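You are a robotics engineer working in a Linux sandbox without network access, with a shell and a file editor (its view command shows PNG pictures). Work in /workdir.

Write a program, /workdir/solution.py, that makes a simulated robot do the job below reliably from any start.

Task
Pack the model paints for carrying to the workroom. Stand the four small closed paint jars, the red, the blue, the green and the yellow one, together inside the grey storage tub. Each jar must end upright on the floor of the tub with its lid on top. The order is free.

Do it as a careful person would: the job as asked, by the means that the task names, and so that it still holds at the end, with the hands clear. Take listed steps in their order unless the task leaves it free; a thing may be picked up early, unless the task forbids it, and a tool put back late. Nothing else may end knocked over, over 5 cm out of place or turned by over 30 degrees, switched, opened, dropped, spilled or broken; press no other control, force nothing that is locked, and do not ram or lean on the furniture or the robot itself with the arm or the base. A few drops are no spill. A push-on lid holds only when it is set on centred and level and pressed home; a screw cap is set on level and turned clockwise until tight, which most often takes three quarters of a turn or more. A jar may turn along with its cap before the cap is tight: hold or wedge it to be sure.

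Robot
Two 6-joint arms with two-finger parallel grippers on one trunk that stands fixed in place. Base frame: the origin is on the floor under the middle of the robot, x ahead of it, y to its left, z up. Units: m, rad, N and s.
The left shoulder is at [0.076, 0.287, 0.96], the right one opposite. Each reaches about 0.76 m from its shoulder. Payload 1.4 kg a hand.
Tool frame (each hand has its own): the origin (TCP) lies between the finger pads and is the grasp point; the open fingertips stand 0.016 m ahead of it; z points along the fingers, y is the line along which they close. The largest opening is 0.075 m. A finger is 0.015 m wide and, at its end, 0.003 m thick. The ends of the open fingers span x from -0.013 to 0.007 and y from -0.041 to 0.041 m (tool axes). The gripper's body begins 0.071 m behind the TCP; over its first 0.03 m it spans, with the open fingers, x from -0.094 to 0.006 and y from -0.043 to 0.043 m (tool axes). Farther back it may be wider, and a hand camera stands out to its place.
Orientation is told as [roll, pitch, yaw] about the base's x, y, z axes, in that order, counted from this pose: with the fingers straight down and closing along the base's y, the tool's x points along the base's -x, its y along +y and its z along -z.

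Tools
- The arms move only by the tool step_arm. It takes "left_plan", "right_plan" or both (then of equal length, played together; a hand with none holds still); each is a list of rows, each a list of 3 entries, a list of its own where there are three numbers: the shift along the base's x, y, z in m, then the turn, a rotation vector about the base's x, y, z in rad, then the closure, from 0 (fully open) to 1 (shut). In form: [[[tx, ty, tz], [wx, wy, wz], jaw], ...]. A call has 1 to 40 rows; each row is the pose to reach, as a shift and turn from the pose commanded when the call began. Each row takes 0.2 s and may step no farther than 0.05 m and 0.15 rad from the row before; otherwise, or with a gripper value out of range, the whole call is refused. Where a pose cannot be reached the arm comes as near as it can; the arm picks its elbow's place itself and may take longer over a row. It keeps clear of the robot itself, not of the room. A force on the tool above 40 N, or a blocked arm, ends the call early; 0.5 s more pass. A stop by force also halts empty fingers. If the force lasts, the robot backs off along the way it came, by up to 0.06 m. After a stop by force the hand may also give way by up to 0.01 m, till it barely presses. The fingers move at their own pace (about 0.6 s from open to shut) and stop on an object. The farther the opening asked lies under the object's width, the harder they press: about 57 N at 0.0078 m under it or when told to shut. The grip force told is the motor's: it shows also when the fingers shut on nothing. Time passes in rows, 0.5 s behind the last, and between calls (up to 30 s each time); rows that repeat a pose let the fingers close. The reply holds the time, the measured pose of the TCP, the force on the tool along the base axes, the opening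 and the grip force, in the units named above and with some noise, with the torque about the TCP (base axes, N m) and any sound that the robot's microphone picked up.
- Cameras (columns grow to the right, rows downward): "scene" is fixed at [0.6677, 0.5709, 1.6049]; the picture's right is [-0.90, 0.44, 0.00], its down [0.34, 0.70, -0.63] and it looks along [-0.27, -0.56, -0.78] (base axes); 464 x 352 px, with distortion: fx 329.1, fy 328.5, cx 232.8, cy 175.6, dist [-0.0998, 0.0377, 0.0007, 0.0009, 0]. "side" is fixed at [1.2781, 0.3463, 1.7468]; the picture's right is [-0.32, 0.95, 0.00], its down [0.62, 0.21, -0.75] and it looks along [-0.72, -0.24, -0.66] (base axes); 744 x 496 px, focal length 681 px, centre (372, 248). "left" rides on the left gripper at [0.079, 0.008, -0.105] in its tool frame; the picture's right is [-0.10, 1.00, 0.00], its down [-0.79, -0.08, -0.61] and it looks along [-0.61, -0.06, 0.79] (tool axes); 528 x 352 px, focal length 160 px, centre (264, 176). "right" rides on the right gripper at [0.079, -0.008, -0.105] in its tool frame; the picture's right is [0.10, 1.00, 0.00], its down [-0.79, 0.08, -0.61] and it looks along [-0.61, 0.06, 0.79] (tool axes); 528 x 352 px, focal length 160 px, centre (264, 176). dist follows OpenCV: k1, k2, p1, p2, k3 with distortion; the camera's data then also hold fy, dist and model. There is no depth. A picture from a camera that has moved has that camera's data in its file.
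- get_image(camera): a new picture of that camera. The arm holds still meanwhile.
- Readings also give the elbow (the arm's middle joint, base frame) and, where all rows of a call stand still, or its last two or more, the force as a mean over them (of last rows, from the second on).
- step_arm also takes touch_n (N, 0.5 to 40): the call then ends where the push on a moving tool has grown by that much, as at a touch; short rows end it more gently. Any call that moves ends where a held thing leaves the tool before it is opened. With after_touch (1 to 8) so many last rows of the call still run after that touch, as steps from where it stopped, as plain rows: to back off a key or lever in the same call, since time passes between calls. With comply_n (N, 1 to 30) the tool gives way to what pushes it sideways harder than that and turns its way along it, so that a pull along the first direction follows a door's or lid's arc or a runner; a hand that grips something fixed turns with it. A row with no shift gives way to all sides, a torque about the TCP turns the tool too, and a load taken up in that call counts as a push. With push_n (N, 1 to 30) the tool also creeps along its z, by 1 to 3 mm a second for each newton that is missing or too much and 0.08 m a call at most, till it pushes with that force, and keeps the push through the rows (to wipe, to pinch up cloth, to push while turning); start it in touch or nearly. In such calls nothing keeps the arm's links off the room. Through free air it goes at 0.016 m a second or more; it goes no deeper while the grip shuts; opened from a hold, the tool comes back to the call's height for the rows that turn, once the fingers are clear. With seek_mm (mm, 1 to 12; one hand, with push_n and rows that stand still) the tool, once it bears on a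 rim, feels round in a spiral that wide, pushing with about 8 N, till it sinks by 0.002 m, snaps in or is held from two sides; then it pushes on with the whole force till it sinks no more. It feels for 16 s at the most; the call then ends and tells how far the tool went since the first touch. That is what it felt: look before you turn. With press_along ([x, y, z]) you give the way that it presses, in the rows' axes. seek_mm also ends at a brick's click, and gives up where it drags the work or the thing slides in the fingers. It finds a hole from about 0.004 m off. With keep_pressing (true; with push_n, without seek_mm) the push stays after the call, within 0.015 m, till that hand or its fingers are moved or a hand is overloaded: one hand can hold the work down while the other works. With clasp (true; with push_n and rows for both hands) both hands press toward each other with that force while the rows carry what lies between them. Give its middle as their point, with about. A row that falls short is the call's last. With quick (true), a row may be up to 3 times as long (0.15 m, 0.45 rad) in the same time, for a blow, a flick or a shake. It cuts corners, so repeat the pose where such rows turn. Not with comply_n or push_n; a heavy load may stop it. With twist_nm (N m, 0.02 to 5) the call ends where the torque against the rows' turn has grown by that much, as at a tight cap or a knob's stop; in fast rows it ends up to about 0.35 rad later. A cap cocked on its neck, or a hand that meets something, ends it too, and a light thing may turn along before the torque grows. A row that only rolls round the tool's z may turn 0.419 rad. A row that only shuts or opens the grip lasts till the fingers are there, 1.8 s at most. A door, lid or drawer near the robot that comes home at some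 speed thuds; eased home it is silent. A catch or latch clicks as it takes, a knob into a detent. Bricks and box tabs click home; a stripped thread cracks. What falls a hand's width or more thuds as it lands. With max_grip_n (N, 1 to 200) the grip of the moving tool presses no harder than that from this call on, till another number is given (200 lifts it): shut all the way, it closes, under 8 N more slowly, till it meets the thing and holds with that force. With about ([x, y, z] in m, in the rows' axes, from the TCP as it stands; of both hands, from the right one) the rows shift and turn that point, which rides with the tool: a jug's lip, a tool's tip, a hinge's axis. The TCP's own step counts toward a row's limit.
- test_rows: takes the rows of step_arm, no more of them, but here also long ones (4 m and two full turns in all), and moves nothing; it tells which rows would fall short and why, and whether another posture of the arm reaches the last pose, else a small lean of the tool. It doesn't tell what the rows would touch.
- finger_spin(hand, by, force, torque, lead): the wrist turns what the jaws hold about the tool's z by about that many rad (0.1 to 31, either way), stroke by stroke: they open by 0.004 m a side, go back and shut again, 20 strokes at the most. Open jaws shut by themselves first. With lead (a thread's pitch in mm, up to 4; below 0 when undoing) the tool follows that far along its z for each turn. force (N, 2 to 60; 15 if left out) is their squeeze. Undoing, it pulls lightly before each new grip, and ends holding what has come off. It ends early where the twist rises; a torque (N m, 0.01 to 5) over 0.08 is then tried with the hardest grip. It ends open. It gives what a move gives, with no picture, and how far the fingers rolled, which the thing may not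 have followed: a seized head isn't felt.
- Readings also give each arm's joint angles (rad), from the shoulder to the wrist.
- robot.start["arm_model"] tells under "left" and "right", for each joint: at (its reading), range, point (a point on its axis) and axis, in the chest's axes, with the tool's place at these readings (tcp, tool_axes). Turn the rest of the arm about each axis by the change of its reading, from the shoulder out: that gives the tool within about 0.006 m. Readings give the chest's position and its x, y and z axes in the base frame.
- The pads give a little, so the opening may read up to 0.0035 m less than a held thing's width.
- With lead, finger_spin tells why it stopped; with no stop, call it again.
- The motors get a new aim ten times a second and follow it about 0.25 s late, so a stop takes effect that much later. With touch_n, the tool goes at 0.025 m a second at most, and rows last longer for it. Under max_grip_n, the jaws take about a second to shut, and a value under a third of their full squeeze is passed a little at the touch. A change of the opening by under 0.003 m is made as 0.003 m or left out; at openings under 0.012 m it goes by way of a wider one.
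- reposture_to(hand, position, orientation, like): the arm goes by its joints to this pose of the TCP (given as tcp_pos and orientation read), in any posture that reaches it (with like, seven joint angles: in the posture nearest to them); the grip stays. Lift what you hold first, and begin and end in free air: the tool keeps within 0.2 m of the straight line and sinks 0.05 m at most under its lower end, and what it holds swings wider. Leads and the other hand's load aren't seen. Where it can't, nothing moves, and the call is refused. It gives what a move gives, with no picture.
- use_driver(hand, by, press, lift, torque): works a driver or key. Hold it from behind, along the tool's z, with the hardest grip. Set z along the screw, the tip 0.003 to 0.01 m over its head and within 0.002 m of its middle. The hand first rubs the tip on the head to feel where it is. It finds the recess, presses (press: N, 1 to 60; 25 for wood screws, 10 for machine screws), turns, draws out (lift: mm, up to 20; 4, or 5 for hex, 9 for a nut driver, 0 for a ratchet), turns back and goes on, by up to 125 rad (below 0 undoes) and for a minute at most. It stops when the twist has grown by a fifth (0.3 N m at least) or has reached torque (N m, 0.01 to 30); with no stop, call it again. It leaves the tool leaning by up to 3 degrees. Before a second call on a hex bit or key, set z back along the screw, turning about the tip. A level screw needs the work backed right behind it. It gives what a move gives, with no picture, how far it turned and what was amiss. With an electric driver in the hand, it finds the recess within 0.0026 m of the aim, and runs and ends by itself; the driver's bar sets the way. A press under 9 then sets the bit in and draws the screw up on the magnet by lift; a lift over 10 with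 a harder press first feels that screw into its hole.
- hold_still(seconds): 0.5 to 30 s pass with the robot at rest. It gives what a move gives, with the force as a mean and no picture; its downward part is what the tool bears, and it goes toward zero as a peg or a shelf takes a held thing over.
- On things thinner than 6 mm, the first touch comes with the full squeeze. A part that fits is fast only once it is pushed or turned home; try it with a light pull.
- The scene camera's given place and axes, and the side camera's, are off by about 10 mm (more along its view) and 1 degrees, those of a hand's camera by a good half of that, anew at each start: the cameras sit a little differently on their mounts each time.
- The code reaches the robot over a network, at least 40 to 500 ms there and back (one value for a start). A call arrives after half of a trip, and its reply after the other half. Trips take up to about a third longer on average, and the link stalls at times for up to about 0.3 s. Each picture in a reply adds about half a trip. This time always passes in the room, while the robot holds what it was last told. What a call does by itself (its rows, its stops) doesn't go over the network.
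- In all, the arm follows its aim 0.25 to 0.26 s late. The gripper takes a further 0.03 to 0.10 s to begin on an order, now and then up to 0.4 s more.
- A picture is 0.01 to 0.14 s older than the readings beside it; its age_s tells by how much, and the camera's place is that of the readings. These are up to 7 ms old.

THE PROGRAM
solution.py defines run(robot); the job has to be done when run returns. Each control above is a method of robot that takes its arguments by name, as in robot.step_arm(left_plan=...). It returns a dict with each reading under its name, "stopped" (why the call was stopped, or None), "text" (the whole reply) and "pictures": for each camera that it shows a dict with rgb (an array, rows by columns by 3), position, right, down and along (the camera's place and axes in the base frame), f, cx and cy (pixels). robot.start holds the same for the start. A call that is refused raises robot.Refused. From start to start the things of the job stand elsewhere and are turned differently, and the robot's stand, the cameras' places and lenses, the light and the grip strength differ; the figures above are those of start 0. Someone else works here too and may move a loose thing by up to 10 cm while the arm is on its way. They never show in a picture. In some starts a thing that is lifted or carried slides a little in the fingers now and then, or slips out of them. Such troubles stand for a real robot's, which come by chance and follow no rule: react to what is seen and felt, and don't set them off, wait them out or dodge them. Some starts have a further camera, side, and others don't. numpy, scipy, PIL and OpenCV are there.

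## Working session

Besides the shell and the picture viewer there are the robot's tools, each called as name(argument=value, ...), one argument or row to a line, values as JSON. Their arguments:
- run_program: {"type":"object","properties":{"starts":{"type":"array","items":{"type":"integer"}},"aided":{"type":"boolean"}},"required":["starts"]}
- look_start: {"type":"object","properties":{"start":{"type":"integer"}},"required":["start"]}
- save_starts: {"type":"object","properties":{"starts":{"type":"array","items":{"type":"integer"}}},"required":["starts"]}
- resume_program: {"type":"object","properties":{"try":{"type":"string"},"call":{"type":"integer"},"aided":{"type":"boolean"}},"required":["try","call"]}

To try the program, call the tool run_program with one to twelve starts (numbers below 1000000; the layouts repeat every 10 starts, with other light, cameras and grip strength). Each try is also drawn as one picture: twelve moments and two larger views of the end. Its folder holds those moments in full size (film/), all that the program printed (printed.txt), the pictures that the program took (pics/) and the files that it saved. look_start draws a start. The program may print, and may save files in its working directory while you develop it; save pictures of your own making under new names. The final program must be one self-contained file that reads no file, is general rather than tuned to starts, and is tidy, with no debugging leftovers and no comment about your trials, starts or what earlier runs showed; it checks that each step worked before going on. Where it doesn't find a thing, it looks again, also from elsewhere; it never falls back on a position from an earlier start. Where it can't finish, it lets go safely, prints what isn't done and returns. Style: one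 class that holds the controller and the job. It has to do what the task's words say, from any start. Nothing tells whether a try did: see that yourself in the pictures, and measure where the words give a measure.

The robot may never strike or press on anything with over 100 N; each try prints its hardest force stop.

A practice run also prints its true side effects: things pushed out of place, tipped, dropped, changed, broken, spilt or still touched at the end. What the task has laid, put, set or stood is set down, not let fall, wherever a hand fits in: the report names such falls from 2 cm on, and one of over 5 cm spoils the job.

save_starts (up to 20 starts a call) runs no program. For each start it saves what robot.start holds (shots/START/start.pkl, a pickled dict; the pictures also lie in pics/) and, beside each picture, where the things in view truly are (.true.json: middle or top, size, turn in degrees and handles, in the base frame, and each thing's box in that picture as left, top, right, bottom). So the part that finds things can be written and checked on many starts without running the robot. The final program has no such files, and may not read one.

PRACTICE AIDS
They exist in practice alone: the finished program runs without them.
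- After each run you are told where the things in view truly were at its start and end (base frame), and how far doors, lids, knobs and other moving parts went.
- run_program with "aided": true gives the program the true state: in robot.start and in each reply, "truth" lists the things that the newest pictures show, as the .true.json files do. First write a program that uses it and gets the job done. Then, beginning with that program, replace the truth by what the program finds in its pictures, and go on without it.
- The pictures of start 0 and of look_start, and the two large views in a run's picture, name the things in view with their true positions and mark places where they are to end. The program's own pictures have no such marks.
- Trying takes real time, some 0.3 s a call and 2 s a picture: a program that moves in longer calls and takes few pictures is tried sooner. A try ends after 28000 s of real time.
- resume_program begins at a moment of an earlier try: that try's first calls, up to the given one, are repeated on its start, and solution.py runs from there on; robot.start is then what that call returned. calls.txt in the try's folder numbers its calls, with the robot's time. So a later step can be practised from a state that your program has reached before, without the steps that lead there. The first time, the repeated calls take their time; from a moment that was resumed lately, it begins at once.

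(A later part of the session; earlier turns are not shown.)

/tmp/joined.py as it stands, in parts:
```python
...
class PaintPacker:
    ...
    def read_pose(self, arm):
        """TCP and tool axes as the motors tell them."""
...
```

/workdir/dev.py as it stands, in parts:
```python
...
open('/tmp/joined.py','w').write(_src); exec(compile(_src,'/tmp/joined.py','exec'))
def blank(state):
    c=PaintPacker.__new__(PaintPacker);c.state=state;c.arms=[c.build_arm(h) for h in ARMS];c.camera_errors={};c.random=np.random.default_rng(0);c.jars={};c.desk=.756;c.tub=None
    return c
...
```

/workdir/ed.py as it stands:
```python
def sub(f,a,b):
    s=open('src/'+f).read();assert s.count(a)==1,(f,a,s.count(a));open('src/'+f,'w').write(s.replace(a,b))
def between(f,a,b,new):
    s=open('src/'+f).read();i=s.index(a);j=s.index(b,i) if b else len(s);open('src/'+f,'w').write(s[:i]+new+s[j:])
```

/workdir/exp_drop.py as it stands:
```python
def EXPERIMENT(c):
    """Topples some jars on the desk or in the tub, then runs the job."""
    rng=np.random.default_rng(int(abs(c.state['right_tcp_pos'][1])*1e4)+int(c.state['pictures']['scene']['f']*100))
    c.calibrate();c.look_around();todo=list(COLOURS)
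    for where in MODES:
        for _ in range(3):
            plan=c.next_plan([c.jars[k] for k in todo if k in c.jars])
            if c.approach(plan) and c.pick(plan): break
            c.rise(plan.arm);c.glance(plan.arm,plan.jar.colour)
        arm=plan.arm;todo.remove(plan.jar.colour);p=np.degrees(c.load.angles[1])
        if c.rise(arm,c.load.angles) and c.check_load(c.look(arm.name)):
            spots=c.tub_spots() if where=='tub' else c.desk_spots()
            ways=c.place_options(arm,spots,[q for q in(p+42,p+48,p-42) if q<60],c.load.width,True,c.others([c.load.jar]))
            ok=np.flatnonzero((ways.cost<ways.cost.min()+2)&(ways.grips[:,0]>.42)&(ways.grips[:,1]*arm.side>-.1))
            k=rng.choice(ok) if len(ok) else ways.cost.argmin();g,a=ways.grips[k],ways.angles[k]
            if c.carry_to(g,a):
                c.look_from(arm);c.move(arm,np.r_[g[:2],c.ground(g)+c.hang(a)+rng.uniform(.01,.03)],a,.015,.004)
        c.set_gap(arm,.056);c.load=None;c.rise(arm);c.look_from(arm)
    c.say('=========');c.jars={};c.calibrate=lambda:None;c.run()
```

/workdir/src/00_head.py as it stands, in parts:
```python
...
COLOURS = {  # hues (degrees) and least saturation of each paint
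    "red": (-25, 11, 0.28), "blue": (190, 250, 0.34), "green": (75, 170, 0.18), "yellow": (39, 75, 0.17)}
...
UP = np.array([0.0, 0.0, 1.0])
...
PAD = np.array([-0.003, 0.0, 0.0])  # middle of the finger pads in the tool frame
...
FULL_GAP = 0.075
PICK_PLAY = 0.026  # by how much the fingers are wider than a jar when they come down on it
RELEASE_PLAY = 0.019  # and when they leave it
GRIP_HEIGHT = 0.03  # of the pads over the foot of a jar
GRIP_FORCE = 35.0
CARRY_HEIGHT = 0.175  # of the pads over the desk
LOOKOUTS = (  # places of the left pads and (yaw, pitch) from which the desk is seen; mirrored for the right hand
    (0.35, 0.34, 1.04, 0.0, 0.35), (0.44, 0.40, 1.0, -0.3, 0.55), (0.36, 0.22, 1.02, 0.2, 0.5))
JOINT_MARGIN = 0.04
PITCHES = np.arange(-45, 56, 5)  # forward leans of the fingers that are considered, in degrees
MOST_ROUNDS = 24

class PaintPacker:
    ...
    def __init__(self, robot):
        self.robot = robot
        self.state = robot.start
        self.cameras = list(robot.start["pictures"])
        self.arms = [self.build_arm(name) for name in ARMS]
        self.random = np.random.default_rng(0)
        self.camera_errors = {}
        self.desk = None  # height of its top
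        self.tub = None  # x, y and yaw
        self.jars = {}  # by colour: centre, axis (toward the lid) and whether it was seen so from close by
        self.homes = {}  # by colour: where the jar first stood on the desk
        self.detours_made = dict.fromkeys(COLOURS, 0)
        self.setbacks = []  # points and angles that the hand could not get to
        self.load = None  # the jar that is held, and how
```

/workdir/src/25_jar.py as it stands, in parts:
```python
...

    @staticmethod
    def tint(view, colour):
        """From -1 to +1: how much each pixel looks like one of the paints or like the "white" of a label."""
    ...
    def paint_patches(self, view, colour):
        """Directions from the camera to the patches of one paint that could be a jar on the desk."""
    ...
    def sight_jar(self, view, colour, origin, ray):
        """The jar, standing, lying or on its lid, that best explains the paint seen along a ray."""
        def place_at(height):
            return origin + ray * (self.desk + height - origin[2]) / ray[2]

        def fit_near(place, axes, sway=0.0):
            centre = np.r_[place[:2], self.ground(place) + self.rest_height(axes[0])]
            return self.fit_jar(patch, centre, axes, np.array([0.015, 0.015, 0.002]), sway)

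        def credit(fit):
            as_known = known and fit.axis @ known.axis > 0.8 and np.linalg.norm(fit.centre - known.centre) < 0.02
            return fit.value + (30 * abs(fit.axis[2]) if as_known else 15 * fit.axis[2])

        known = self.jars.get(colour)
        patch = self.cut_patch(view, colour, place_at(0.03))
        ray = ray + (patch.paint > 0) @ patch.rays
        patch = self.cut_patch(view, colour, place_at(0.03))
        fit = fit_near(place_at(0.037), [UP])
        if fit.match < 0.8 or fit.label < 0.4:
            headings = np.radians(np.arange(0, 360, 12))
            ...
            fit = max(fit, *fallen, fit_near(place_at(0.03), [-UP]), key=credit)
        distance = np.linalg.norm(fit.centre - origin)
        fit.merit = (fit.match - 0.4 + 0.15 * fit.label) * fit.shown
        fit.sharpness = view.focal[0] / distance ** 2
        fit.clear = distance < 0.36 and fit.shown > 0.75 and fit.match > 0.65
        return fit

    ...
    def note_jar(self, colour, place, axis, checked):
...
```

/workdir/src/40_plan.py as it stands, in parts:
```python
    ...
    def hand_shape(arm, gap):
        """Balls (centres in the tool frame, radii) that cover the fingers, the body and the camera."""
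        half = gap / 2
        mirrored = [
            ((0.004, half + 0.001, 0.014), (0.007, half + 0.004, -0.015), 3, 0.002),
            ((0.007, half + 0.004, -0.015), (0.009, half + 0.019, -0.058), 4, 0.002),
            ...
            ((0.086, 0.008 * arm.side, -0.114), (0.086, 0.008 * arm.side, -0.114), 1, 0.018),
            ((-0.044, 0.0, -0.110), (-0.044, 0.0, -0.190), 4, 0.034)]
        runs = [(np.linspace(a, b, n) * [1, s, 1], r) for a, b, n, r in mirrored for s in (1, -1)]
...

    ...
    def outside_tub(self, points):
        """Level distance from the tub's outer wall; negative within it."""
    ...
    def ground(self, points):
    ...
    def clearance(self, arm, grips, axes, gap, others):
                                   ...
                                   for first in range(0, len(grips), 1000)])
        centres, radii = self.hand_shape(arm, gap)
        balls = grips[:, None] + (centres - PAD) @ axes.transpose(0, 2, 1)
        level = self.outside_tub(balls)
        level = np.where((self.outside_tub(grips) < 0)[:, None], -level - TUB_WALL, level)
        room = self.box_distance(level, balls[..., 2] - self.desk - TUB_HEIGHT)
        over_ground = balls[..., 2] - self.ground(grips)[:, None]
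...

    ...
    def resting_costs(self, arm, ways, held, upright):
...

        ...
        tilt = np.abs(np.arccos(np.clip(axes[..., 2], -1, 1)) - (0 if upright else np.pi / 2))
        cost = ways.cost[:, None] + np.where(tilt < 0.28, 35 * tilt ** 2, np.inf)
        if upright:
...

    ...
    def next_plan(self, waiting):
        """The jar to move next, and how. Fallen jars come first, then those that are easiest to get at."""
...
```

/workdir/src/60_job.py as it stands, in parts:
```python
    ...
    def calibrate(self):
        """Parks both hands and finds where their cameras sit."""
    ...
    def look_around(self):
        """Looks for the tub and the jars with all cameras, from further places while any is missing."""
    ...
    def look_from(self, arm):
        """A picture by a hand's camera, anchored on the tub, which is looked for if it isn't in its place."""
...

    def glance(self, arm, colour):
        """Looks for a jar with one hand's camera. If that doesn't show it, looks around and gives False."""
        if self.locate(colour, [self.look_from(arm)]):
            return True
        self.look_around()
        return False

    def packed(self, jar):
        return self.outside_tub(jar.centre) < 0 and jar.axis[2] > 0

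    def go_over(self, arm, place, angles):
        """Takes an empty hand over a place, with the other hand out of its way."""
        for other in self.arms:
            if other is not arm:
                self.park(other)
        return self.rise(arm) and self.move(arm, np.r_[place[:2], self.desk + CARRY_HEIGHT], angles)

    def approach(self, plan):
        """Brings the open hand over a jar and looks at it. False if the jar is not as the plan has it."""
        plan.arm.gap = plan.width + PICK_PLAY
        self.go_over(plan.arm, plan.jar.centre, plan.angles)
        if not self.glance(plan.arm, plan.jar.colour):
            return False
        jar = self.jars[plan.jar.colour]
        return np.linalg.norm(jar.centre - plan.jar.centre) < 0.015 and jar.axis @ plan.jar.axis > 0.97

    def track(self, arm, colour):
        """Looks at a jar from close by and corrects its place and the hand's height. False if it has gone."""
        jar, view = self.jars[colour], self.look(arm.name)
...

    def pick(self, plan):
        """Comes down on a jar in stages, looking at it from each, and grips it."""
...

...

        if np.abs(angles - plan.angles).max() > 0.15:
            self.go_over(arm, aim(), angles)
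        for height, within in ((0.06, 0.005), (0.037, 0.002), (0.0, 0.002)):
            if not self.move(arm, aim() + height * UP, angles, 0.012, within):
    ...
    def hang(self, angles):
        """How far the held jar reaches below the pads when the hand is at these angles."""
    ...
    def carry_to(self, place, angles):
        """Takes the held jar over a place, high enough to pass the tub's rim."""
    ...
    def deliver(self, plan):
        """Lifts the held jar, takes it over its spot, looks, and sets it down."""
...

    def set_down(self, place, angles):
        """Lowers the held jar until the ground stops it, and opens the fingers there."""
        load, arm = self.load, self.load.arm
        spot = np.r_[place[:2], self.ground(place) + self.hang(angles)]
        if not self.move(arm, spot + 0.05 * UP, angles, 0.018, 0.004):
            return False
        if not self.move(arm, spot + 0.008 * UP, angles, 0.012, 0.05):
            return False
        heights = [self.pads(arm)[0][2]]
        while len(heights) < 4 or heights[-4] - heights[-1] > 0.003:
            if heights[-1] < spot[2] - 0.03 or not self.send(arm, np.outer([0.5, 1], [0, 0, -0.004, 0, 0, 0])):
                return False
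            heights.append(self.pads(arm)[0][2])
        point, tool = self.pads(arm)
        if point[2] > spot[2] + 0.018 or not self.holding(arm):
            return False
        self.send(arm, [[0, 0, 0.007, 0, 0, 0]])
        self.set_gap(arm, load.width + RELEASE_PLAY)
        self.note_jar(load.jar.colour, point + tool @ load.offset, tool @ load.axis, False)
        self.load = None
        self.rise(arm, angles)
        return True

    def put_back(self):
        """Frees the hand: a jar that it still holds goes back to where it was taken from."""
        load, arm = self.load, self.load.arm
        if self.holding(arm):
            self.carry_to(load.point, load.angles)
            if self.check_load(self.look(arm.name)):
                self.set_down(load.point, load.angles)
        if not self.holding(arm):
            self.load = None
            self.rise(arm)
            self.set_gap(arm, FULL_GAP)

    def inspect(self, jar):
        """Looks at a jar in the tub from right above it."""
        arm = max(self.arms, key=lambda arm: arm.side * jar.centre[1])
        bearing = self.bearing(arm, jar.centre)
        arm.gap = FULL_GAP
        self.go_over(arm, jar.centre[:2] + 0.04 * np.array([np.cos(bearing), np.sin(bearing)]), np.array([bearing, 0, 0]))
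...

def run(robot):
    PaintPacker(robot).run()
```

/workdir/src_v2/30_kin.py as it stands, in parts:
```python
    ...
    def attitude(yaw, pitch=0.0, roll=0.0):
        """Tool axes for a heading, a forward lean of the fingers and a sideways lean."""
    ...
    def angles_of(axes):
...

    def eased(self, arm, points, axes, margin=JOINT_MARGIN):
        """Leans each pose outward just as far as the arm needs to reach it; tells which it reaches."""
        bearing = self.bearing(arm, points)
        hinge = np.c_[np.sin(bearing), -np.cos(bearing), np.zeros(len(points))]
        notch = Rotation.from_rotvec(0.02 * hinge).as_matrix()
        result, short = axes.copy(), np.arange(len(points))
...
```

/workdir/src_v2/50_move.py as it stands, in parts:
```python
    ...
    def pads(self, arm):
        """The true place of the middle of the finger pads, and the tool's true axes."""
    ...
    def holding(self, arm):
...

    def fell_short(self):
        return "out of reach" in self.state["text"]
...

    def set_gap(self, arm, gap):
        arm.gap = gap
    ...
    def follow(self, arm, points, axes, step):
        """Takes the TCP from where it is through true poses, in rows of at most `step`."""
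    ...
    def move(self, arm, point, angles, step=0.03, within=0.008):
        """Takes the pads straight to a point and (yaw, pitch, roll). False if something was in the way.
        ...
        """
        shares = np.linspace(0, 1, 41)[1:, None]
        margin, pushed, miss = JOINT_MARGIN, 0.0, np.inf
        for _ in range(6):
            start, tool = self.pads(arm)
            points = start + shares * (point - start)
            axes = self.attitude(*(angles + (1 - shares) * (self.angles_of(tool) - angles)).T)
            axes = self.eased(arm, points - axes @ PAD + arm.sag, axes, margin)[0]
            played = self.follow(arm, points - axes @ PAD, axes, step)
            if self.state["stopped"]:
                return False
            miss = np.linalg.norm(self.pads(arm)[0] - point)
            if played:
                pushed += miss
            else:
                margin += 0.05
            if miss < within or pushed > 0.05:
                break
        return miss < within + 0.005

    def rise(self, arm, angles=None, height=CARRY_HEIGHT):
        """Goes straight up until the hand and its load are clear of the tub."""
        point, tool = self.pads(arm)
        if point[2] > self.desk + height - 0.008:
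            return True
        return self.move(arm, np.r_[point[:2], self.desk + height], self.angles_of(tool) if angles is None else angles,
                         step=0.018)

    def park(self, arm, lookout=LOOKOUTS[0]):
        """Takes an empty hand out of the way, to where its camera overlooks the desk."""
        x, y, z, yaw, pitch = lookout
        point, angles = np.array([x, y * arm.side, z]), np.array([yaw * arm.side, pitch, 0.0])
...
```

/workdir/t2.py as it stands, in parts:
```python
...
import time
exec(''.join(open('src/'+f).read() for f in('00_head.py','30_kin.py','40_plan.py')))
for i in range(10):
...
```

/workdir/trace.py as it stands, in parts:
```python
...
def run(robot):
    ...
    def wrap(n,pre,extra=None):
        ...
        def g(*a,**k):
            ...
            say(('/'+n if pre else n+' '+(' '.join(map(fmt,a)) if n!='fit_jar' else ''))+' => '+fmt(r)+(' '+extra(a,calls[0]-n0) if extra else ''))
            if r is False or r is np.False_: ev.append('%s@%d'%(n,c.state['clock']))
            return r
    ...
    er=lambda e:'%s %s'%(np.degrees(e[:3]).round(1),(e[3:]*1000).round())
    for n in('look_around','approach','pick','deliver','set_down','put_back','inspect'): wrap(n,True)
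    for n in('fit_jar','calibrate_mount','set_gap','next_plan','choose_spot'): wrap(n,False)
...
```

View /workdir/view/z.png

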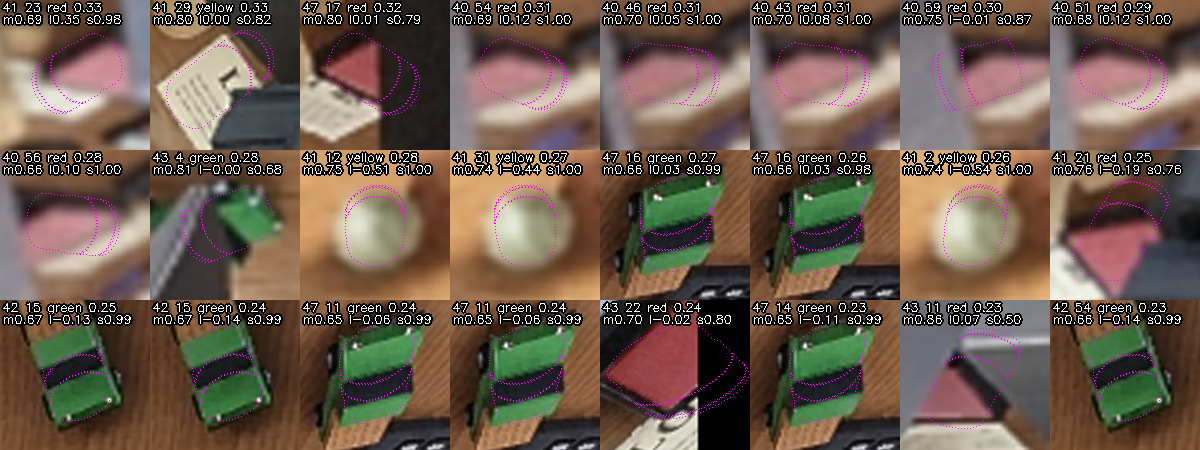

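```bash
cd /workdir && export OMP_NUM_THREADS=1 OPENBLAS_NUM_THREADS=1 && python - <<'E'
from ed import *
f='00_head.py'
sub(f,'''        self.setbacks = []''','''        self.misses = {colour: [] for colour in COLOURS}  # places where a close look showed no such jar
        self.setbacks = []''')
sub(f,'GRIP_FORCE = 35.0\n','GRIP_FORCE = 35.0\nBLOCKING_FORCE = 15.0  # upward push on the tool beyond what friction in the joints explains\n')
sub(f,'MOST_ROUNDS = 24','MOST_ROUNDS = 30')
f='25_jar.py'
between(f,'        distance = np.linalg.norm(fit.centre - origin)\n        fit.merit','    @staticmethod\n    def at_rest','''        unusual = fit.axis[2] < 0.7 and self.outside_tub(fit.centre) > 0
        likeness = fit.match + 0.15 * fit.label - 0.08 * unusual
        distance = np.linalg.norm(fit.centre - origin)
        fit.sharpness = view.focal[0] / distance ** 2
        fit.clear = distance < 0.36 and fit.shown > 0.75
        fit.merit = 0.0 if fit.clear and likeness < 0.62 else (likeness - 0.4) * fit.shown
        return fit

    def locate(self, colour, views):
        """Updates where a jar is from these pictures. Tells whether they show it."""
        sightings, known = [], self.jars.get(colour)
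        for view in views:
            origin, rays = self.paint_patches(view, colour)
            sightings += [self.sight_jar(view, colour, origin, ray) for ray in rays]
        sightings = [fit for fit in sightings if fit.merit > 0.05]

        def alike(lead):
            return [fit for fit in sightings if np.linalg.norm(fit.centre - lead.centre) < 0.025]

        def belief(lead):
            misses = sum(np.linalg.norm(lead.centre - place) < 0.025 for place in self.misses[colour])
            expectation = -0.1 * misses
            if known and not misses:
                moved = np.linalg.norm(lead.centre - known.centre)
                expectation = np.interp(moved, [0.02, 0.04, 0.13, 0.2], [0.15, 0, 0, -0.1])
            return np.linalg.norm([fit.merit for fit in alike(lead)], 4) + expectation

        best = max(sightings, key=belief, default=None)
        if best is None or belief(best) < 0.26:
            return False
        fit = max(alike(best), key=lambda other: other.merit ** 2 * other.sharpness)
        unchanged = known and np.linalg.norm(fit.centre - known.centre) < 0.02 and fit.axis @ known.axis > 0.8
        self.note_jar(colour, fit.centre, fit.axis, bool(fit.clear or (unchanged and known.checked)))
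        return True

''')
f='40_plan.py'
sub(f,'''        centres, radii = self.hand_shape(arm, gap)
        balls = grips[:, None] + (centres - PAD) @ axes.transpose(0, 2, 1)
''','''        centres, radii = self.hand_shape(arm, gap)
        balls = grips[:, None] + (centres - PAD) @ axes.transpose(0, 2, 1)
        outward = np.cross(self.hinges(arm, balls[:, -1]), axes[:, :, 2])
        balls[:, -1] += 0.06 * outward / np.linalg.norm(outward, axis=1, keepdims=True)
''')
sub(f,'''        """Balls (centres in the tool frame, radii) that cover the fingers, the body and the camera."""''','''        """Balls (centres in the tool frame, radii) that cover the fingers, the body and the camera.

        The last one is for the wrist's motor, which stands out from there in the plane of the arm.
        """''')
sub(f,'''(-0.044, 0.0, -0.190), 4, 0.034)]''','''(-0.044, 0.0, -0.190), 4, 0.034),
            (arm.wrist, arm.wrist, 1, 0.04)]''')
sub(f,'np.where(tilt < 0.28, 35','np.where(tilt < (0.4 if self.load else 0.28), 35')
f='30_kin.py'
sub(f,'''    def eased(''','''    def hinges(self, arm, points):
        """Level axes about which a tool at these points leans outward."""
        bearing = self.bearing(arm, points)
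        return np.c_[np.sin(bearing), -np.cos(bearing), np.zeros(len(points))]

    def eased(''')
sub(f,'''        bearing = self.bearing(arm, points)
        hinge = np.c_[np.sin(bearing), -np.cos(bearing), np.zeros(len(points))]
        notch = Rotation.from_rotvec(0.02 * hinge).as_matrix()''','''        notch = Rotation.from_rotvec(0.02 * self.hinges(arm, points)).as_matrix()''')
f='50_move.py'
between(f,'    def fell_short','    def set_gap','''    def blocked(self):
        return bool(self.state["stopped"]) or "leant on" in self.state["text"]

    def send(self, arm, rows):
        """Plays rows of shift and turn, with the fingers going to `arm.gap`. False if they ended early.

        Keeps `arm.sag`, the way from where the tool is to where it is commanded to be.
        """
        closure = float(np.clip(1 - arm.gap / FULL_GAP, 0, 1))
        plan = [[row[:3], row[3:], closure] for row in np.asarray(rows, float).tolist()]
        aim = self.read_pose(arm)[0] + arm.sag + plan[-1][0]
        self.state = self.robot.step_arm(**{arm.name + "_plan": plan}, max_grip_n=GRIP_FORCE)
        if self.state["stopped"]:
            arm.sag = np.zeros(3)
        elif "out of reach" not in self.state["text"]:
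            arm.sag = np.clip(aim - self.read_pose(arm)[0], -0.05, 0.05)
            return True
        return False

''')
between(f,'        shares = np.linspace(0, 1, 41)','    def rise','''        shares = np.linspace(0, 1, 41)[1:, None]
        margin, pushed, miss = JOINT_MARGIN, 0.0, np.inf
        for _ in range(6):
            start, tool = self.pads(arm)
            points = start + shares * (point - start)
            axes = self.attitude(*(angles + (1 - shares) * (self.angles_of(tool) - angles)).T)
            axes = self.eased(arm, points - axes @ PAD + np.clip(arm.sag, -0.02, 0.02), axes, margin)[0]
            played = self.follow(arm, points - axes @ PAD, axes, step)
            left = point - self.pads(arm)[0]
            miss = np.linalg.norm(left)
            if self.blocked() or (left[2] < -0.004 and self.state[arm.name + "_contact_force"][2] > BLOCKING_FORCE):
                miss = np.inf
            if played or miss == np.inf:
                pushed += miss
            else:
                margin += 0.05
            if miss < within or pushed > 0.05:
                break
        if miss < within + 0.005:
            return True
        self.ease_off(arm)
        return False

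    def ease_off(self, arm):
        """Takes back a command that lies far beyond where the tool is held up."""
        excess = arm.sag - np.clip(arm.sag, [-0.01, -0.01, 0.0], 0.015)
        if excess.any():
            self.send(arm, np.outer([0.5, 1], np.r_[-excess, 0, 0, 0]))

''')
f='60_job.py'
between(f,'    def glance','    def track','''    def glance(self, arm, colour):
        """Looks for a jar with one hand's camera, and looks around if that doesn't show it."""
        if not self.locate(colour, [self.look_from(arm)]):
            if colour in self.jars and not self.packed(self.jars[colour]):
                self.misses[colour].append(self.jars[colour].centre)
            self.look_around()

    def packed(self, jar):
        return self.outside_tub(jar.centre) < 0 and jar.axis[2] > 0

    def go_over(self, arm, place, angles):
        """Takes an empty hand over a place, with the other hand out of its way."""
        for other in self.arms:
            if other is not arm:
                self.park(other)
        return self.rise(arm) and self.move(arm, np.r_[place[:2], self.desk + CARRY_HEIGHT], angles)

    def approach(self, plan):
        """Brings the open hand over a jar and looks at it. False if the jar is not as the plan has it."""
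        yaw, pitch, _ = plan.angles
        back = max(0.1 * (pitch - 0.3), 0) * np.array([np.cos(yaw), np.sin(yaw), 0])  # keeps the jar in view
        plan.arm.gap = plan.width + PICK_PLAY
        self.go_over(plan.arm, plan.jar.centre - back, plan.angles)
        self.glance(plan.arm, plan.jar.colour)
        jar = self.jars.get(plan.jar.colour)
        return bool(jar) and np.linalg.norm(jar.centre - plan.jar.centre) < 0.015 and jar.axis @ plan.jar.axis > 0.97

''')
sub(f,'''        if np.abs(angles - plan.angles).max() > 0.15:
            self.go_over(arm, aim(), angles)
''','''        arm.gap = plan.width + PICK_PLAY
        if np.abs(angles - plan.angles).max() > 0.15 or np.linalg.norm((aim() - self.pads(arm)[0])[:2]) > 0.02:
            self.go_over(arm, aim(), angles)
''')
between(f,'    def set_down','def run(robot)','''    def set_down(self, place, angles):
        """Lowers the held jar until the ground stops it, and lets go there. False if anything else stops it."""
        arm = self.load.arm
        spot = np.r_[place[:2], self.ground(place) + self.hang(angles)]
        if not (self.move(arm, spot + 0.05 * UP, angles, 0.018, 0.004)
                and self.move(arm, spot + 0.008 * UP, angles, 0.012, 0.05)
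                and self.touch_down(arm, spot[2] - 0.03)
                and self.pads(arm)[0][2] < spot[2] + 0.018):
            return False
        self.let_go(angles)
        return True

    def touch_down(self, arm, lowest):
        """Sinks in small steps until the held jar rests on something."""
        heights = [self.pads(arm)[0][2]]
        while len(heights) < 4 or heights[-4] - heights[-1] > 0.003:
            played = self.send(arm, np.outer([0.5, 1], [0, 0, -0.004, 0, 0, 0]))
            heights.append(self.pads(arm)[0][2])
            if not played or self.blocked() or heights[-1] < lowest:
                return False
        return self.holding(arm)

    def let_go(self, angles):
        """Takes the pressure off a jar that has been set down, opens the fingers and rises."""
        load, arm = self.load, self.load.arm
        point, tool = self.pads(arm)
        self.send(arm, [[0, 0, 0.007, 0, 0, 0]])
        self.set_gap(arm, load.width + RELEASE_PLAY)
        self.note_jar(load.jar.colour, point + tool @ load.offset, tool @ load.axis, False)
        self.load = None
        self.rise(arm, angles)

    def free_hand(self):
        """Puts a held jar back where it was taken from, or notes where it has slipped out, and opens the hand."""
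        load, arm = self.load, self.load.arm
        if self.holding(arm):
            self.setbacks.append((load.point, load.angles))
            self.carry_to(load.point, load.angles)
        if self.holding(arm) and self.set_down(load.point, load.angles):
            return
        if self.holding(arm):
            self.touch_down(arm, self.desk)
            self.let_go(load.angles)
            return
        self.note_jar(load.jar.colour, self.pads(arm)[0], load.jar.axis, False)
        self.load = None
        self.rise(arm)
        self.set_gap(arm, FULL_GAP)

    def inspect(self, colour):
        """Looks from above at a jar in the tub, or into the tub for one that is missing."""
        place = self.jars[colour].centre[:2] if colour in self.jars else self.tub[:2]
        arm = max(self.arms, key=lambda arm: arm.side * place[1])
        bearing, reach = self.bearing(arm, place), min(np.linalg.norm(place - arm.base) + 0.02, 0.55)
        arm.gap = FULL_GAP
        self.go_over(arm, arm.base + reach * np.array([np.cos(bearing), np.sin(bearing)]), np.array([bearing, 0, 0]))
        self.glance(arm, colour)

    def transfer(self, plan):
        """Carries out a plan as far as it goes, and looks where the jar has ended up."""
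        colour = plan.jar.colour
        if not self.pick(plan):
            self.rise(plan.arm)
        elif not self.deliver(plan):
            self.free_hand()
            self.look_around()
            return
        elif not plan.into_tub:
            self.detours_made[colour] += 1
        self.glance(plan.arm, colour)

    def undone(self):
        """The colours of the jars that have not been seen upright in the tub from close by."""
        done = [jar.colour for jar in self.jars.values() if self.packed(jar) and jar.checked]
        return [colour for colour in COLOURS if colour not in done]

    def pack(self):
        """Moves jars until a fresh look at everything leaves nothing that can be done."""
        self.calibrate()
        self.look_around()
        if self.tub is None:
            print("The tub was not found.")
            return
        fresh, inspected = True, set()
        for _ in range(MOST_ROUNDS):
            waiting = [jar for jar in self.jars.values() if not self.packed(jar)]
            unsure = sorted(set(self.undone()) - inspected - {jar.colour for jar in waiting})
            plan = self.next_plan(waiting) if waiting and not unsure else None
            if unsure:
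                inspected.add(unsure[0])
                self.inspect(unsure[0])
            elif plan:
                fresh = False
                if self.approach(plan):
                    inspected.clear()
                    self.transfer(plan)
            elif fresh:
                return
            else:
                self.look_around()
                fresh = True

    def clear_away(self):
        if self.load:
            self.free_hand()
        for arm in self.arms:
            self.park(arm)

    def run(self):
        for stage in (self.pack, self.clear_away):
            try:
                stage()
            except self.robot.Refused as refusal:
                print("The robot refused a move:", refusal)
        if self.undone():
            print("Not done: these jars were not seen upright in the tub:", ", ".join(self.undone()))
        else:
            print("Done: all four jars stand upright in the tub.")


''')
E
sed -i "s/'put_back'/'free_hand'/; s/if r is False or r is np.False_: ev/if (r is False or r is np.False_) and n!='anchor' and not(n in('move','deliver') and 'left the tool' in c.state['text']): ev/" trace.py
sed -i "s/def blank(state):/def blank(state):\n    c=PaintPacker(SimpleNamespace(start=state));c.desk=.756;return c\ndef blank_old(state):/" dev.py
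python e25.py move 10 99 | sed 's/np.float64//g'; python e25.py desk 10 25 | sed 's/np.float64//g';  python e25.py tub 10 25 | sed 's/np.float64//g'
```

```text
time 2.4355622589588166 MB 141 fails 0
[(3.2), (2.8), (3.0), (4.3), (6.7), (1.1), (1.7), (1.9), (2.3), (2.6)] [4, 4, 4, 4, 4, 4, 4, 4, 4, 4]

time 2.915978664159775 MB 141 fails 0
[(6.9), (13.3), (7.1), (7.0), (9.2), (14.1), (6.2), (12.5), (6.7), (17.4)] [4, 5, 4, 4, 4, 5, 4, 5, 4, 5]
4 g [0.56 0.09] h-154: gD_E(5>5 c25) gD(45>-35 c20) gT(40>45 c5)
time 2.962279222011566 MB 141 fails 0
[(14.0), (21.0), (16.4), (6.9), (25.1), (23.7), (6.4), (13.1), (15.4), (15.1)] [5, 5, 6, 4, 6, 5, 4, 5, 5, 5]
```

```bash
cd /workdir && sed -i "s/    c.calibrate();c.look_around();todo/    if rng.random()<.6 and 'side' in c.cameras: c.cameras.remove('side');print('no side')\n    c.calibrate();c.look_around();todo/; s/c.load=None;c.rise(arm);c.look_from(arm)/c.load=None;c.note_jar(plan.jar.colour,c.pads(arm)[0],UP,False);c.rise(arm);c.glance(arm,plan.jar.colour)/; s/c.jars={};/c.jars={};c.misses={k:[] for k in COLOURS};/" exp_drop.py && (cat src/*.py trace.py exp_drop.py; echo "MODES=['desk','desk','tub']") > solution.py; python -c "import solution"
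```

```text
(no output)
```

run_program(
  starts=[43,44,48,49,50,52,56,57],
  aided=true,
)

```text
start 43: the program ran to its end; ended at 366 s after 248 calls; force stops 0; side effects: paint tipped; picture: runs/009_start43/film.png
truly, at the start (base frame, m): paint pot middle [0.483, -0.383, 0.78], turned -32.0 degrees; tub top [0.514, -0.084, 0.76], turned -95.0 degrees; paint pot middle [0.461, -0.283, 0.78], turned -177.0 degrees; paint pot middle [0.558, 0.17, 0.78], turned 75.0 degrees; paint pot middle [0.369, 0.315, 0.78], turned -86.0 degrees; storage tub middle [0.514, -0.084, 0.811], turned -95.0 degrees
truly, at the end (base frame, m): paint pot middle [0.559, -0.174, 0.784], turned 54.0 degrees; tub top [0.514, -0.084, 0.76], turned -95.0 degrees; paint pot middle [0.608, 0.013, 0.778], turned 178.0 degrees; paint pot middle [0.509, -0.123, 0.784], turned 8.0 degrees; paint pot middle [0.537, 0.012, 0.784], turned 137.0 degrees; storage tub middle [0.514, -0.084, 0.811], turned -95.0 degrees; usb stick middle [0.69, -0.31, 0.76], turned 160.0 degrees
truly, parts that move: desk lamp switch turns from 0 (shut) to 40 (open) degrees: -0 at the start, -0 to -0 on the way, -0 at the end; calculator zero key slides from 0 (shut) to 2 (open) mm: -0 at the start, -0 to -0 on the way, -0 at the end; desk lamp arm turns from -15 (shut) to 35 (open) degrees: 0.1 at the start, 0.1 to 0.1 on the way, 0.1 at the end; calculator plus key slides from 0 (shut) to 2 (open) mm: -0 at the start, -0 to -0 on the way, -0 at the end; calculator equals key slides from 0 (shut) to 2 (open) mm: -0 at the start, -0 to -0 on the way, -0 at the end; calculator point key slides from 0 (shut) to 2 (open) mm: -0 at the start, -0 to -0 on the way, -0 at the end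; calculator minus key slides from 0 (shut) to 2 (open) mm: -0 at the start, -0 to -0 on the way, -0 at the end; calculator three key slides from 0 (shut) to 2 (open) mm: -0 at the start, -0 to -0 on the way, -0 at the end
no side
Not done: these jars were not seen upright in the tub: blue
t=365 269MB track@144 pick@144 !!slip@171 !!slip@172 !!slip@203

start 44: the program ran to its end; ended at 528 s after 382 calls; force stops 0; side effects: none; picture: runs/009_start44/film.png
truly, at the start (base frame, m): paint pot middle [0.436, -0.206, 0.78], turned -173.0 degrees; tub top [0.58, 0.0, 0.76], turned 90.0 degrees; paint pot middle [0.586, -0.182, 0.78], turned -179.0 degrees; paint pot middle [0.592, 0.363, 0.78], turned 118.0 degrees; paint pot middle [0.5, 0.183, 0.78], turned 170.0 degrees; storage tub middle [0.58, 0.0, 0.811], turned 90.0 degrees
truly, at the end (base frame, m): paint pot middle [0.565, 0.099, 0.784], turned -148.0 degrees; tub top [0.58, 0.0, 0.76], turned 90.0 degrees; paint pot middle [0.536, 0.015, 0.784], turned -164.0 degrees; paint pot middle [0.66, 0.061, 0.784], turned 132.0 degrees; paint pot middle [0.572, -0.075, 0.784], turned -165.0 degrees
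truly, parts that move: calculator zero key slides from 0 (shut) to 2 (open) mm: -0 at the start, -0 to -0 on the way, -0 at the end; calculator point key slides from 0 (shut) to 2 (open) mm: -0 at the start, -0 to -0 on the way, -0 at the end; calculator one key slides from 0 (shut) to 2 (open) mm: -0 at the start, -0 to -0 on the way, -0 at the end; calculator equals key slides from 0 (shut) to 2 (open) mm: -0 at the start, -0 to -0 on the way, -0 at the end; calculator two key slides from 0 (shut) to 2 (open) mm: -0 at the start, -0 to -0 on the way, -0 at the end; calculator four key slides from 0 (shut) to 2 (open) mm: -0 at the start, -0 to -0 on the way, -0 at the end; calculator plus key slides from 0 (shut) to 2 (open) mm: -0 at the start, -0 to -0 on the way, -0 at the end; calculator three key slides from 0 (shut) to 2 (open) mm: -0 at the start, -0 to -0 on the way, -0 at the end
Done: all four jars stand upright in the tub.
t=527 283MB move@109 pick@109 !!slip@241 !!slip@283

start 48: the program ran to its end; ended at 364 s after 248 calls; force stops 0; side effects: none; picture: runs/009_start48/film.png
truly, at the start (base frame, m): paint pot middle [0.414, -0.396, 0.78], turned 18.0 degrees; tub top [0.478, -0.034, 0.76], turned -14.0 degrees; paint pot middle [0.546, -0.359, 0.78], turned 66.0 degrees; paint pot middle [0.435, 0.219, 0.78], turned 172.0 degrees; paint pot middle [0.466, 0.163, 0.78], turned -93.0 degrees; storage tub middle [0.478, -0.034, 0.811], turned -14.0 degrees
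truly, at the end (base frame, m): paint pot middle [0.52, -0.01, 0.784], turned 69.0 degrees; tub top [0.478, -0.034, 0.76], turned -14.0 degrees; paint pot middle [0.488, -0.082, 0.784], turned -123.0 degrees; paint pot middle [0.412, 0.041, 0.784], turned -28.0 degrees; paint pot middle [0.406, -0.05, 0.784], turned -75.0 degrees; storage tub middle [0.478, -0.034, 0.811], turned -14.0 degrees; usb stick middle [0.69, -0.26, 0.76], turned 160.0 degrees; desk lamp middle [0.705, -0.45, 1.041], turned 90.0 degrees
truly, parts that move: desk lamp switch turns from 0 (shut) to 40 (open) degrees: -0 at the start, -0 to -0 on the way, -0 at the end; calculator zero key slides from 0 (shut) to 2 (open) mm: -0 at the start, -0 to -0 on the way, -0 at the end; calculator point key slides from 0 (shut) to 2 (open) mm: -0 at the start, -0 to -0 on the way, -0 at the end; calculator equals key slides from 0 (shut) to 2 (open) mm: -0 at the start, -0 to -0 on the way, -0 at the end; calculator one key slides from 0 (shut) to 2 (open) mm: -0 at the start, -0 to -0 on the way, -0 at the end; calculator plus key slides from 0 (shut) to 2 (open) mm: -0 at the start, -0 to -0 on the way, -0 at the end; calculator two key slides from 0 (shut) to 2 (open) mm: -0 at the start, -0 to -0 on the way, -0 at the end; calculator three key slides from 0 (shut) to 2 (open) mm: -0 at the start, -0 to -0 on the way, -0 at the end
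Done: all four jars stand upright in the tub.
t=363 262MB !!slip@44 approach@180

start 49: the program ran to its end; ended at 510 s after 272 calls; force stops 0; side effects: paint tipped; paint on the floor; paint was dropped, not set down; picture: runs/009_start49/film.png
truly, at the start (base frame, m): paint pot middle [0.511, -0.373, 0.78], turned -3.0 degrees; tub top [0.508, -0.034, 0.76], turned 93.0 degrees; paint pot middle [0.543, -0.261, 0.78], turned -152.0 degrees; paint pot middle [0.572, 0.242, 0.78], turned 66.0 degrees; paint pot middle [0.418, 0.175, 0.78], turned -31.0 degrees; storage tub middle [0.508, -0.034, 0.811], turned 93.0 degrees
truly, at the end (base frame, m): 
truly, parts that move: desk lamp switch turns from 0 (shut) to 40 (open) degrees: -0 at the start, -0 to -0 on the way, -0 at the end; computer power button slides from 0 (shut) to 2 (open) mm: -0 at the start, -0 to -0 on the way, -0 at the end; desk lamp arm turns from -15 (shut) to 35 (open) degrees: 0.1 at the start, 0.1 to 0.1 on the way, 0.1 at the end; calculator plus key slides from 0 (shut) to 2 (open) mm: -0 at the start, -0 to -0 on the way, -0 at the end; calculator minus key slides from 0 (shut) to 2 (open) mm: -0 at the start, -0 to -0 on the way, -0 at the end; calculator equals key slides from 0 (shut) to 2 (open) mm: -0 at the start, -0 to -0 on the way, -0 at the end; calculator zero key slides from 0 (shut) to 2 (open) mm: -0 at the start, -0 to -0 on the way, -0 at the end; calculator point key slides from 0 (shut) to 2 (open) mm: -0 at the start, -0 to -0 on the way, -0 at the end
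no side
Not done: these jars were not seen upright in the tub: yellow
t=510 256MB locate@119 !!slip@400 locate@407 locate@421 locate@430 locate@440 locate@447 locate@460 locate@469 locate@478 locate@491 locate@501

start 50: the program ran to its end; ended at 481 s after 294 calls; force stops 0; side effects: none; picture: runs/009_start50/film.png
truly, at the start (base frame, m): paint pot middle [0.403, -0.238, 0.78], turned -171.0 degrees; tub top [0.497, 0.007, 0.76], turned -11.0 degrees; paint pot middle [0.527, -0.233, 0.78], turned 68.0 degrees; paint pot middle [0.455, 0.176, 0.78], turned -91.0 degrees; paint pot middle [0.465, 0.38, 0.78], turned 46.0 degrees; storage tub middle [0.497, 0.007, 0.811], turned -11.0 degrees
truly, at the end (base frame, m): paint pot middle [0.589, -0.021, 0.784], turned -165.0 degrees; paint pot middle [0.462, 0.044, 0.784], turned 154.0 degrees; paint pot middle [0.536, 0.045, 0.784], turned 63.0 degrees; paint pot middle [0.399, -0.036, 0.784], turned 109.0 degrees; storage tub middle [0.497, 0.007, 0.811], turned -11.0 degrees
truly, parts that move: calculator zero key slides from 0 (shut) to 2 (open) mm: -0 at the start, -0 to -0 on the way, -0 at the end; calculator point key slides from 0 (shut) to 2 (open) mm: -0 at the start, -0 to -0 on the way, -0 at the end; calculator one key slides from 0 (shut) to 2 (open) mm: -0 at the start, -0 to -0 on the way, -0 at the end; calculator equals key slides from 0 (shut) to 2 (open) mm: -0 at the start, -0 to -0 on the way, -0 at the end; calculator two key slides from 0 (shut) to 2 (open) mm: -0 at the start, -0 to -0 on the way, -0 at the end; calculator plus key slides from 0 (shut) to 2 (open) mm: -0 at the start, -0 to -0 on the way, -0 at the end; calculator four key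 slides from 0 (shut) to 2 (open) mm: -0 at the start, -0 to -0 on the way, -0 at the end; calculator three key slides from 0 (shut) to 2 (open) mm: -0 at the start, -0 to -0 on the way, -0 at the end
Done: all four jars stand upright in the tub.
t=479 272MB track@32 pick@32 !!slip@245

start 52: the program ran to its end; ended at 452 s after 260 calls; force stops 0; side effects: none; picture: runs/009_start52/film.png
truly, at the start (base frame, m): paint pot middle [0.453, -0.402, 0.78], turned -66.0 degrees; tub top [0.549, 0.032, 0.76], turned 172.0 degrees; paint pot middle [0.623, -0.353, 0.78], turned -145.0 degrees; paint pot middle [0.521, 0.275, 0.78], turned -7.0 degrees; paint pot middle [0.558, 0.397, 0.78], turned 91.0 degrees; storage tub middle [0.549, 0.032, 0.811], turned 172.0 degrees
truly, at the end (base frame, m): paint pot middle [0.441, -0.018, 0.784], turned -24.0 degrees; tub top [0.549, 0.032, 0.76], turned 172.0 degrees; paint pot middle [0.638, 0.066, 0.784], turned -104.0 degrees; paint pot middle [0.567, -0.023, 0.784], turned 152.0 degrees; paint pot middle [0.53, 0.093, 0.784], turned -113.0 degrees; storage tub middle [0.549, 0.032, 0.811], turned 172.0 degrees
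truly, parts that move: calculator zero key slides from 0 (shut) to 2 (open) mm: -0 at the start, -0 to -0 on the way, -0 at the end; calculator point key slides from 0 (shut) to 2 (open) mm: -0 at the start, -0 to -0 on the way, -0 at the end; calculator one key slides from 0 (shut) to 2 (open) mm: -0 at the start, -0 to -0 on the way, -0 at the end; calculator equals key slides from 0 (shut) to 2 (open) mm: -0 at the start, -0 to -0 on the way, -0 at the end; calculator two key slides from 0 (shut) to 2 (open) mm: -0 at the start, -0 to -0 on the way, -0 at the end; calculator plus key slides from 0 (shut) to 2 (open) mm: -0 at the start, -0 to -0 on the way, -0 at the end; calculator three key slides from 0 (shut) to 2 (open) mm: -0 at the start, -0 to -0 on the way, -0 at the end; calculator four key slides from 0 (shut) to 2 (open) mm: -0 at the start, -0 to -0 on the way, -0 at the end
Done: all four jars stand upright in the tub.
t=449 270MB locate@154 !!slip@265

start 56: the program ran to its end; ended at 330 s after 233 calls; force stops 0; side effects: none; picture: runs/009_start56/film.png
truly, at the start (base frame, m): paint pot middle [0.439, -0.262, 0.78], turned 38.0 degrees; tub top [0.421, 0.018, 0.76], turned -175.0 degrees; paint pot middle [0.508, -0.289, 0.78], turned 146.0 degrees; paint pot middle [0.551, 0.203, 0.78], turned -64.0 degrees; paint pot middle [0.449, 0.173, 0.78], turned -88.0 degrees; storage tub middle [0.421, 0.018, 0.811], turned -175.0 degrees; usb stick middle [0.64, -0.26, 0.76], turned 160.0 degrees; desk lamp arm middle [0.646, -0.134, 1.292], turned to 0.1 degrees (shut -15.0, open 35.0)
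truly, at the end (base frame, m): paint pot middle [0.316, 0.037, 0.784], turned 39.0 degrees; tub top [0.421, 0.018, 0.76], turned -175.0 degrees; paint pot middle [0.513, 0.058, 0.784], turned 32.0 degrees; paint pot middle [0.364, -0.034, 0.784], turned -119.0 degrees; paint pot middle [0.417, 0.059, 0.784], turned 123.0 degrees; desk lamp middle [0.655, -0.45, 1.041], turned 90.0 degrees; usb stick middle [0.64, -0.26, 0.76], turned 160.0 degrees; storage tub middle [0.421, 0.018, 0.811], turned -175.0 degrees; desk lamp arm middle [0.646, -0.134, 1.292], turned to 0.1 degrees (shut -15.0, open 35.0); desk lamp switch middle [0.692, -0.42, 0.783], turned to -0.0 degrees (shut 0.0, open 40.0); model lorry middle [0.67, 0.2, 0.776], turned 110.0 degrees
truly, parts that move: desk lamp arm turns from -15 (shut) to 35 (open) degrees: 0.1 at the start, 0.1 to 0.1 on the way, 0.1 at the end; desk lamp switch turns from 0 (shut) to 40 (open) degrees: -0 at the start, -0 to -0 on the way, -0 at the end; calculator plus key slides from 0 (shut) to 2 (open) mm: -0 at the start, -0 to -0 on the way, -0 at the end; calculator minus key slides from 0 (shut) to 2 (open) mm: -0 at the start, -0 to -0 on the way, -0 at the end; calculator equals key slides from 0 (shut) to 2 (open) mm: -0 at the start, -0 to -0 on the way, -0 at the end; calculator zero key slides from 0 (shut) to 2 (open) mm: -0 at the start, -0 to -0 on the way, -0 at the end; calculator point key slides from 0 (shut) to 2 (open) mm: -0 at the start, -0 to -0 on the way, -0 at the end; calculator one key slides from 0 (shut) to 2 (open) mm: -0 at the start, -0 to -0 on the way, -0 at the end
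no side
Done: all four jars stand upright in the tub.
t=329 267MB

start 57: the program ran to its end; ended at 373 s after 272 calls; force stops 0; side effects: none; picture: runs/009_start57/film.png
truly, at the start (base frame, m): paint pot middle [0.559, -0.297, 0.78], turned 78.0 degrees; tub top [0.429, 0.026, 0.76], turned -89.0 degrees; paint pot middle [0.513, -0.195, 0.78], turned -142.0 degrees; paint pot middle [0.562, 0.227, 0.78], turned -147.0 degrees; paint pot middle [0.499, 0.351, 0.78], turned 172.0 degrees; storage tub middle [0.429, 0.026, 0.811], turned -89.0 degrees; desk lamp middle [0.655, -0.45, 1.041], turned 90.0 degrees; model lorry middle [0.67, 0.2, 0.776], turned 110.0 degrees
truly, at the end (base frame, m): paint pot middle [0.465, -0.055, 0.784], turned 16.0 degrees; tub top [0.429, 0.026, 0.76], turned -89.0 degrees; paint pot middle [0.479, 0.132, 0.784], turned 147.0 degrees; paint pot middle [0.38, 0.007, 0.784], turned 135.0 degrees; paint pot middle [0.385, 0.118, 0.784], turned 83.0 degrees; storage tub middle [0.429, 0.026, 0.811], turned -89.0 degrees; desk lamp middle [0.655, -0.45, 1.041], turned 90.0 degrees; usb stick middle [0.64, -0.26, 0.76], turned 160.0 degrees; model lorry middle [0.67, 0.2, 0.776], turned 110.0 degrees; desk lamp switch middle [0.692, -0.42, 0.783], turned to -0.0 degrees (shut 0.0, open 40.0); desk lamp arm middle [0.646, -0.134, 1.292], turned to 0.1 degrees (shut -15.0, open 35.0)
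truly, parts that move: desk lamp switch turns from 0 (shut) to 40 (open) degrees: -0 at the start, -0 to -0 on the way, -0 at the end; desk lamp arm turns from -15 (shut) to 35 (open) degrees: 0.1 at the start, 0.1 to 0.1 on the way, 0.1 at the end; calculator zero key slides from 0 (shut) to 2 (open) mm: -0 at the start, -0 to -0 on the way, -0 at the end; calculator point key slides from 0 (shut) to 2 (open) mm: -0 at the start, -0 to -0 on the way, -0 at the end; calculator one key slides from 0 (shut) to 2 (open) mm: -0 at the start, -0 to -0 on the way, -0 at the end; calculator equals key slides from 0 (shut) to 2 (open) mm: -0 at the start, -0 to -0 on the way, -0 at the end; calculator two key slides from 0 (shut) to 2 (open) mm: -0 at the start, -0 to -0 on the way, -0 at the end; calculator three key slides from 0 (shut) to 2 (open) mm: -0 at the start, -0 to -0 on the way, -0 at the end
no side
Done: all four jars stand upright in the tub.
t=373 278MB !!slip@36 !!slip@321
```

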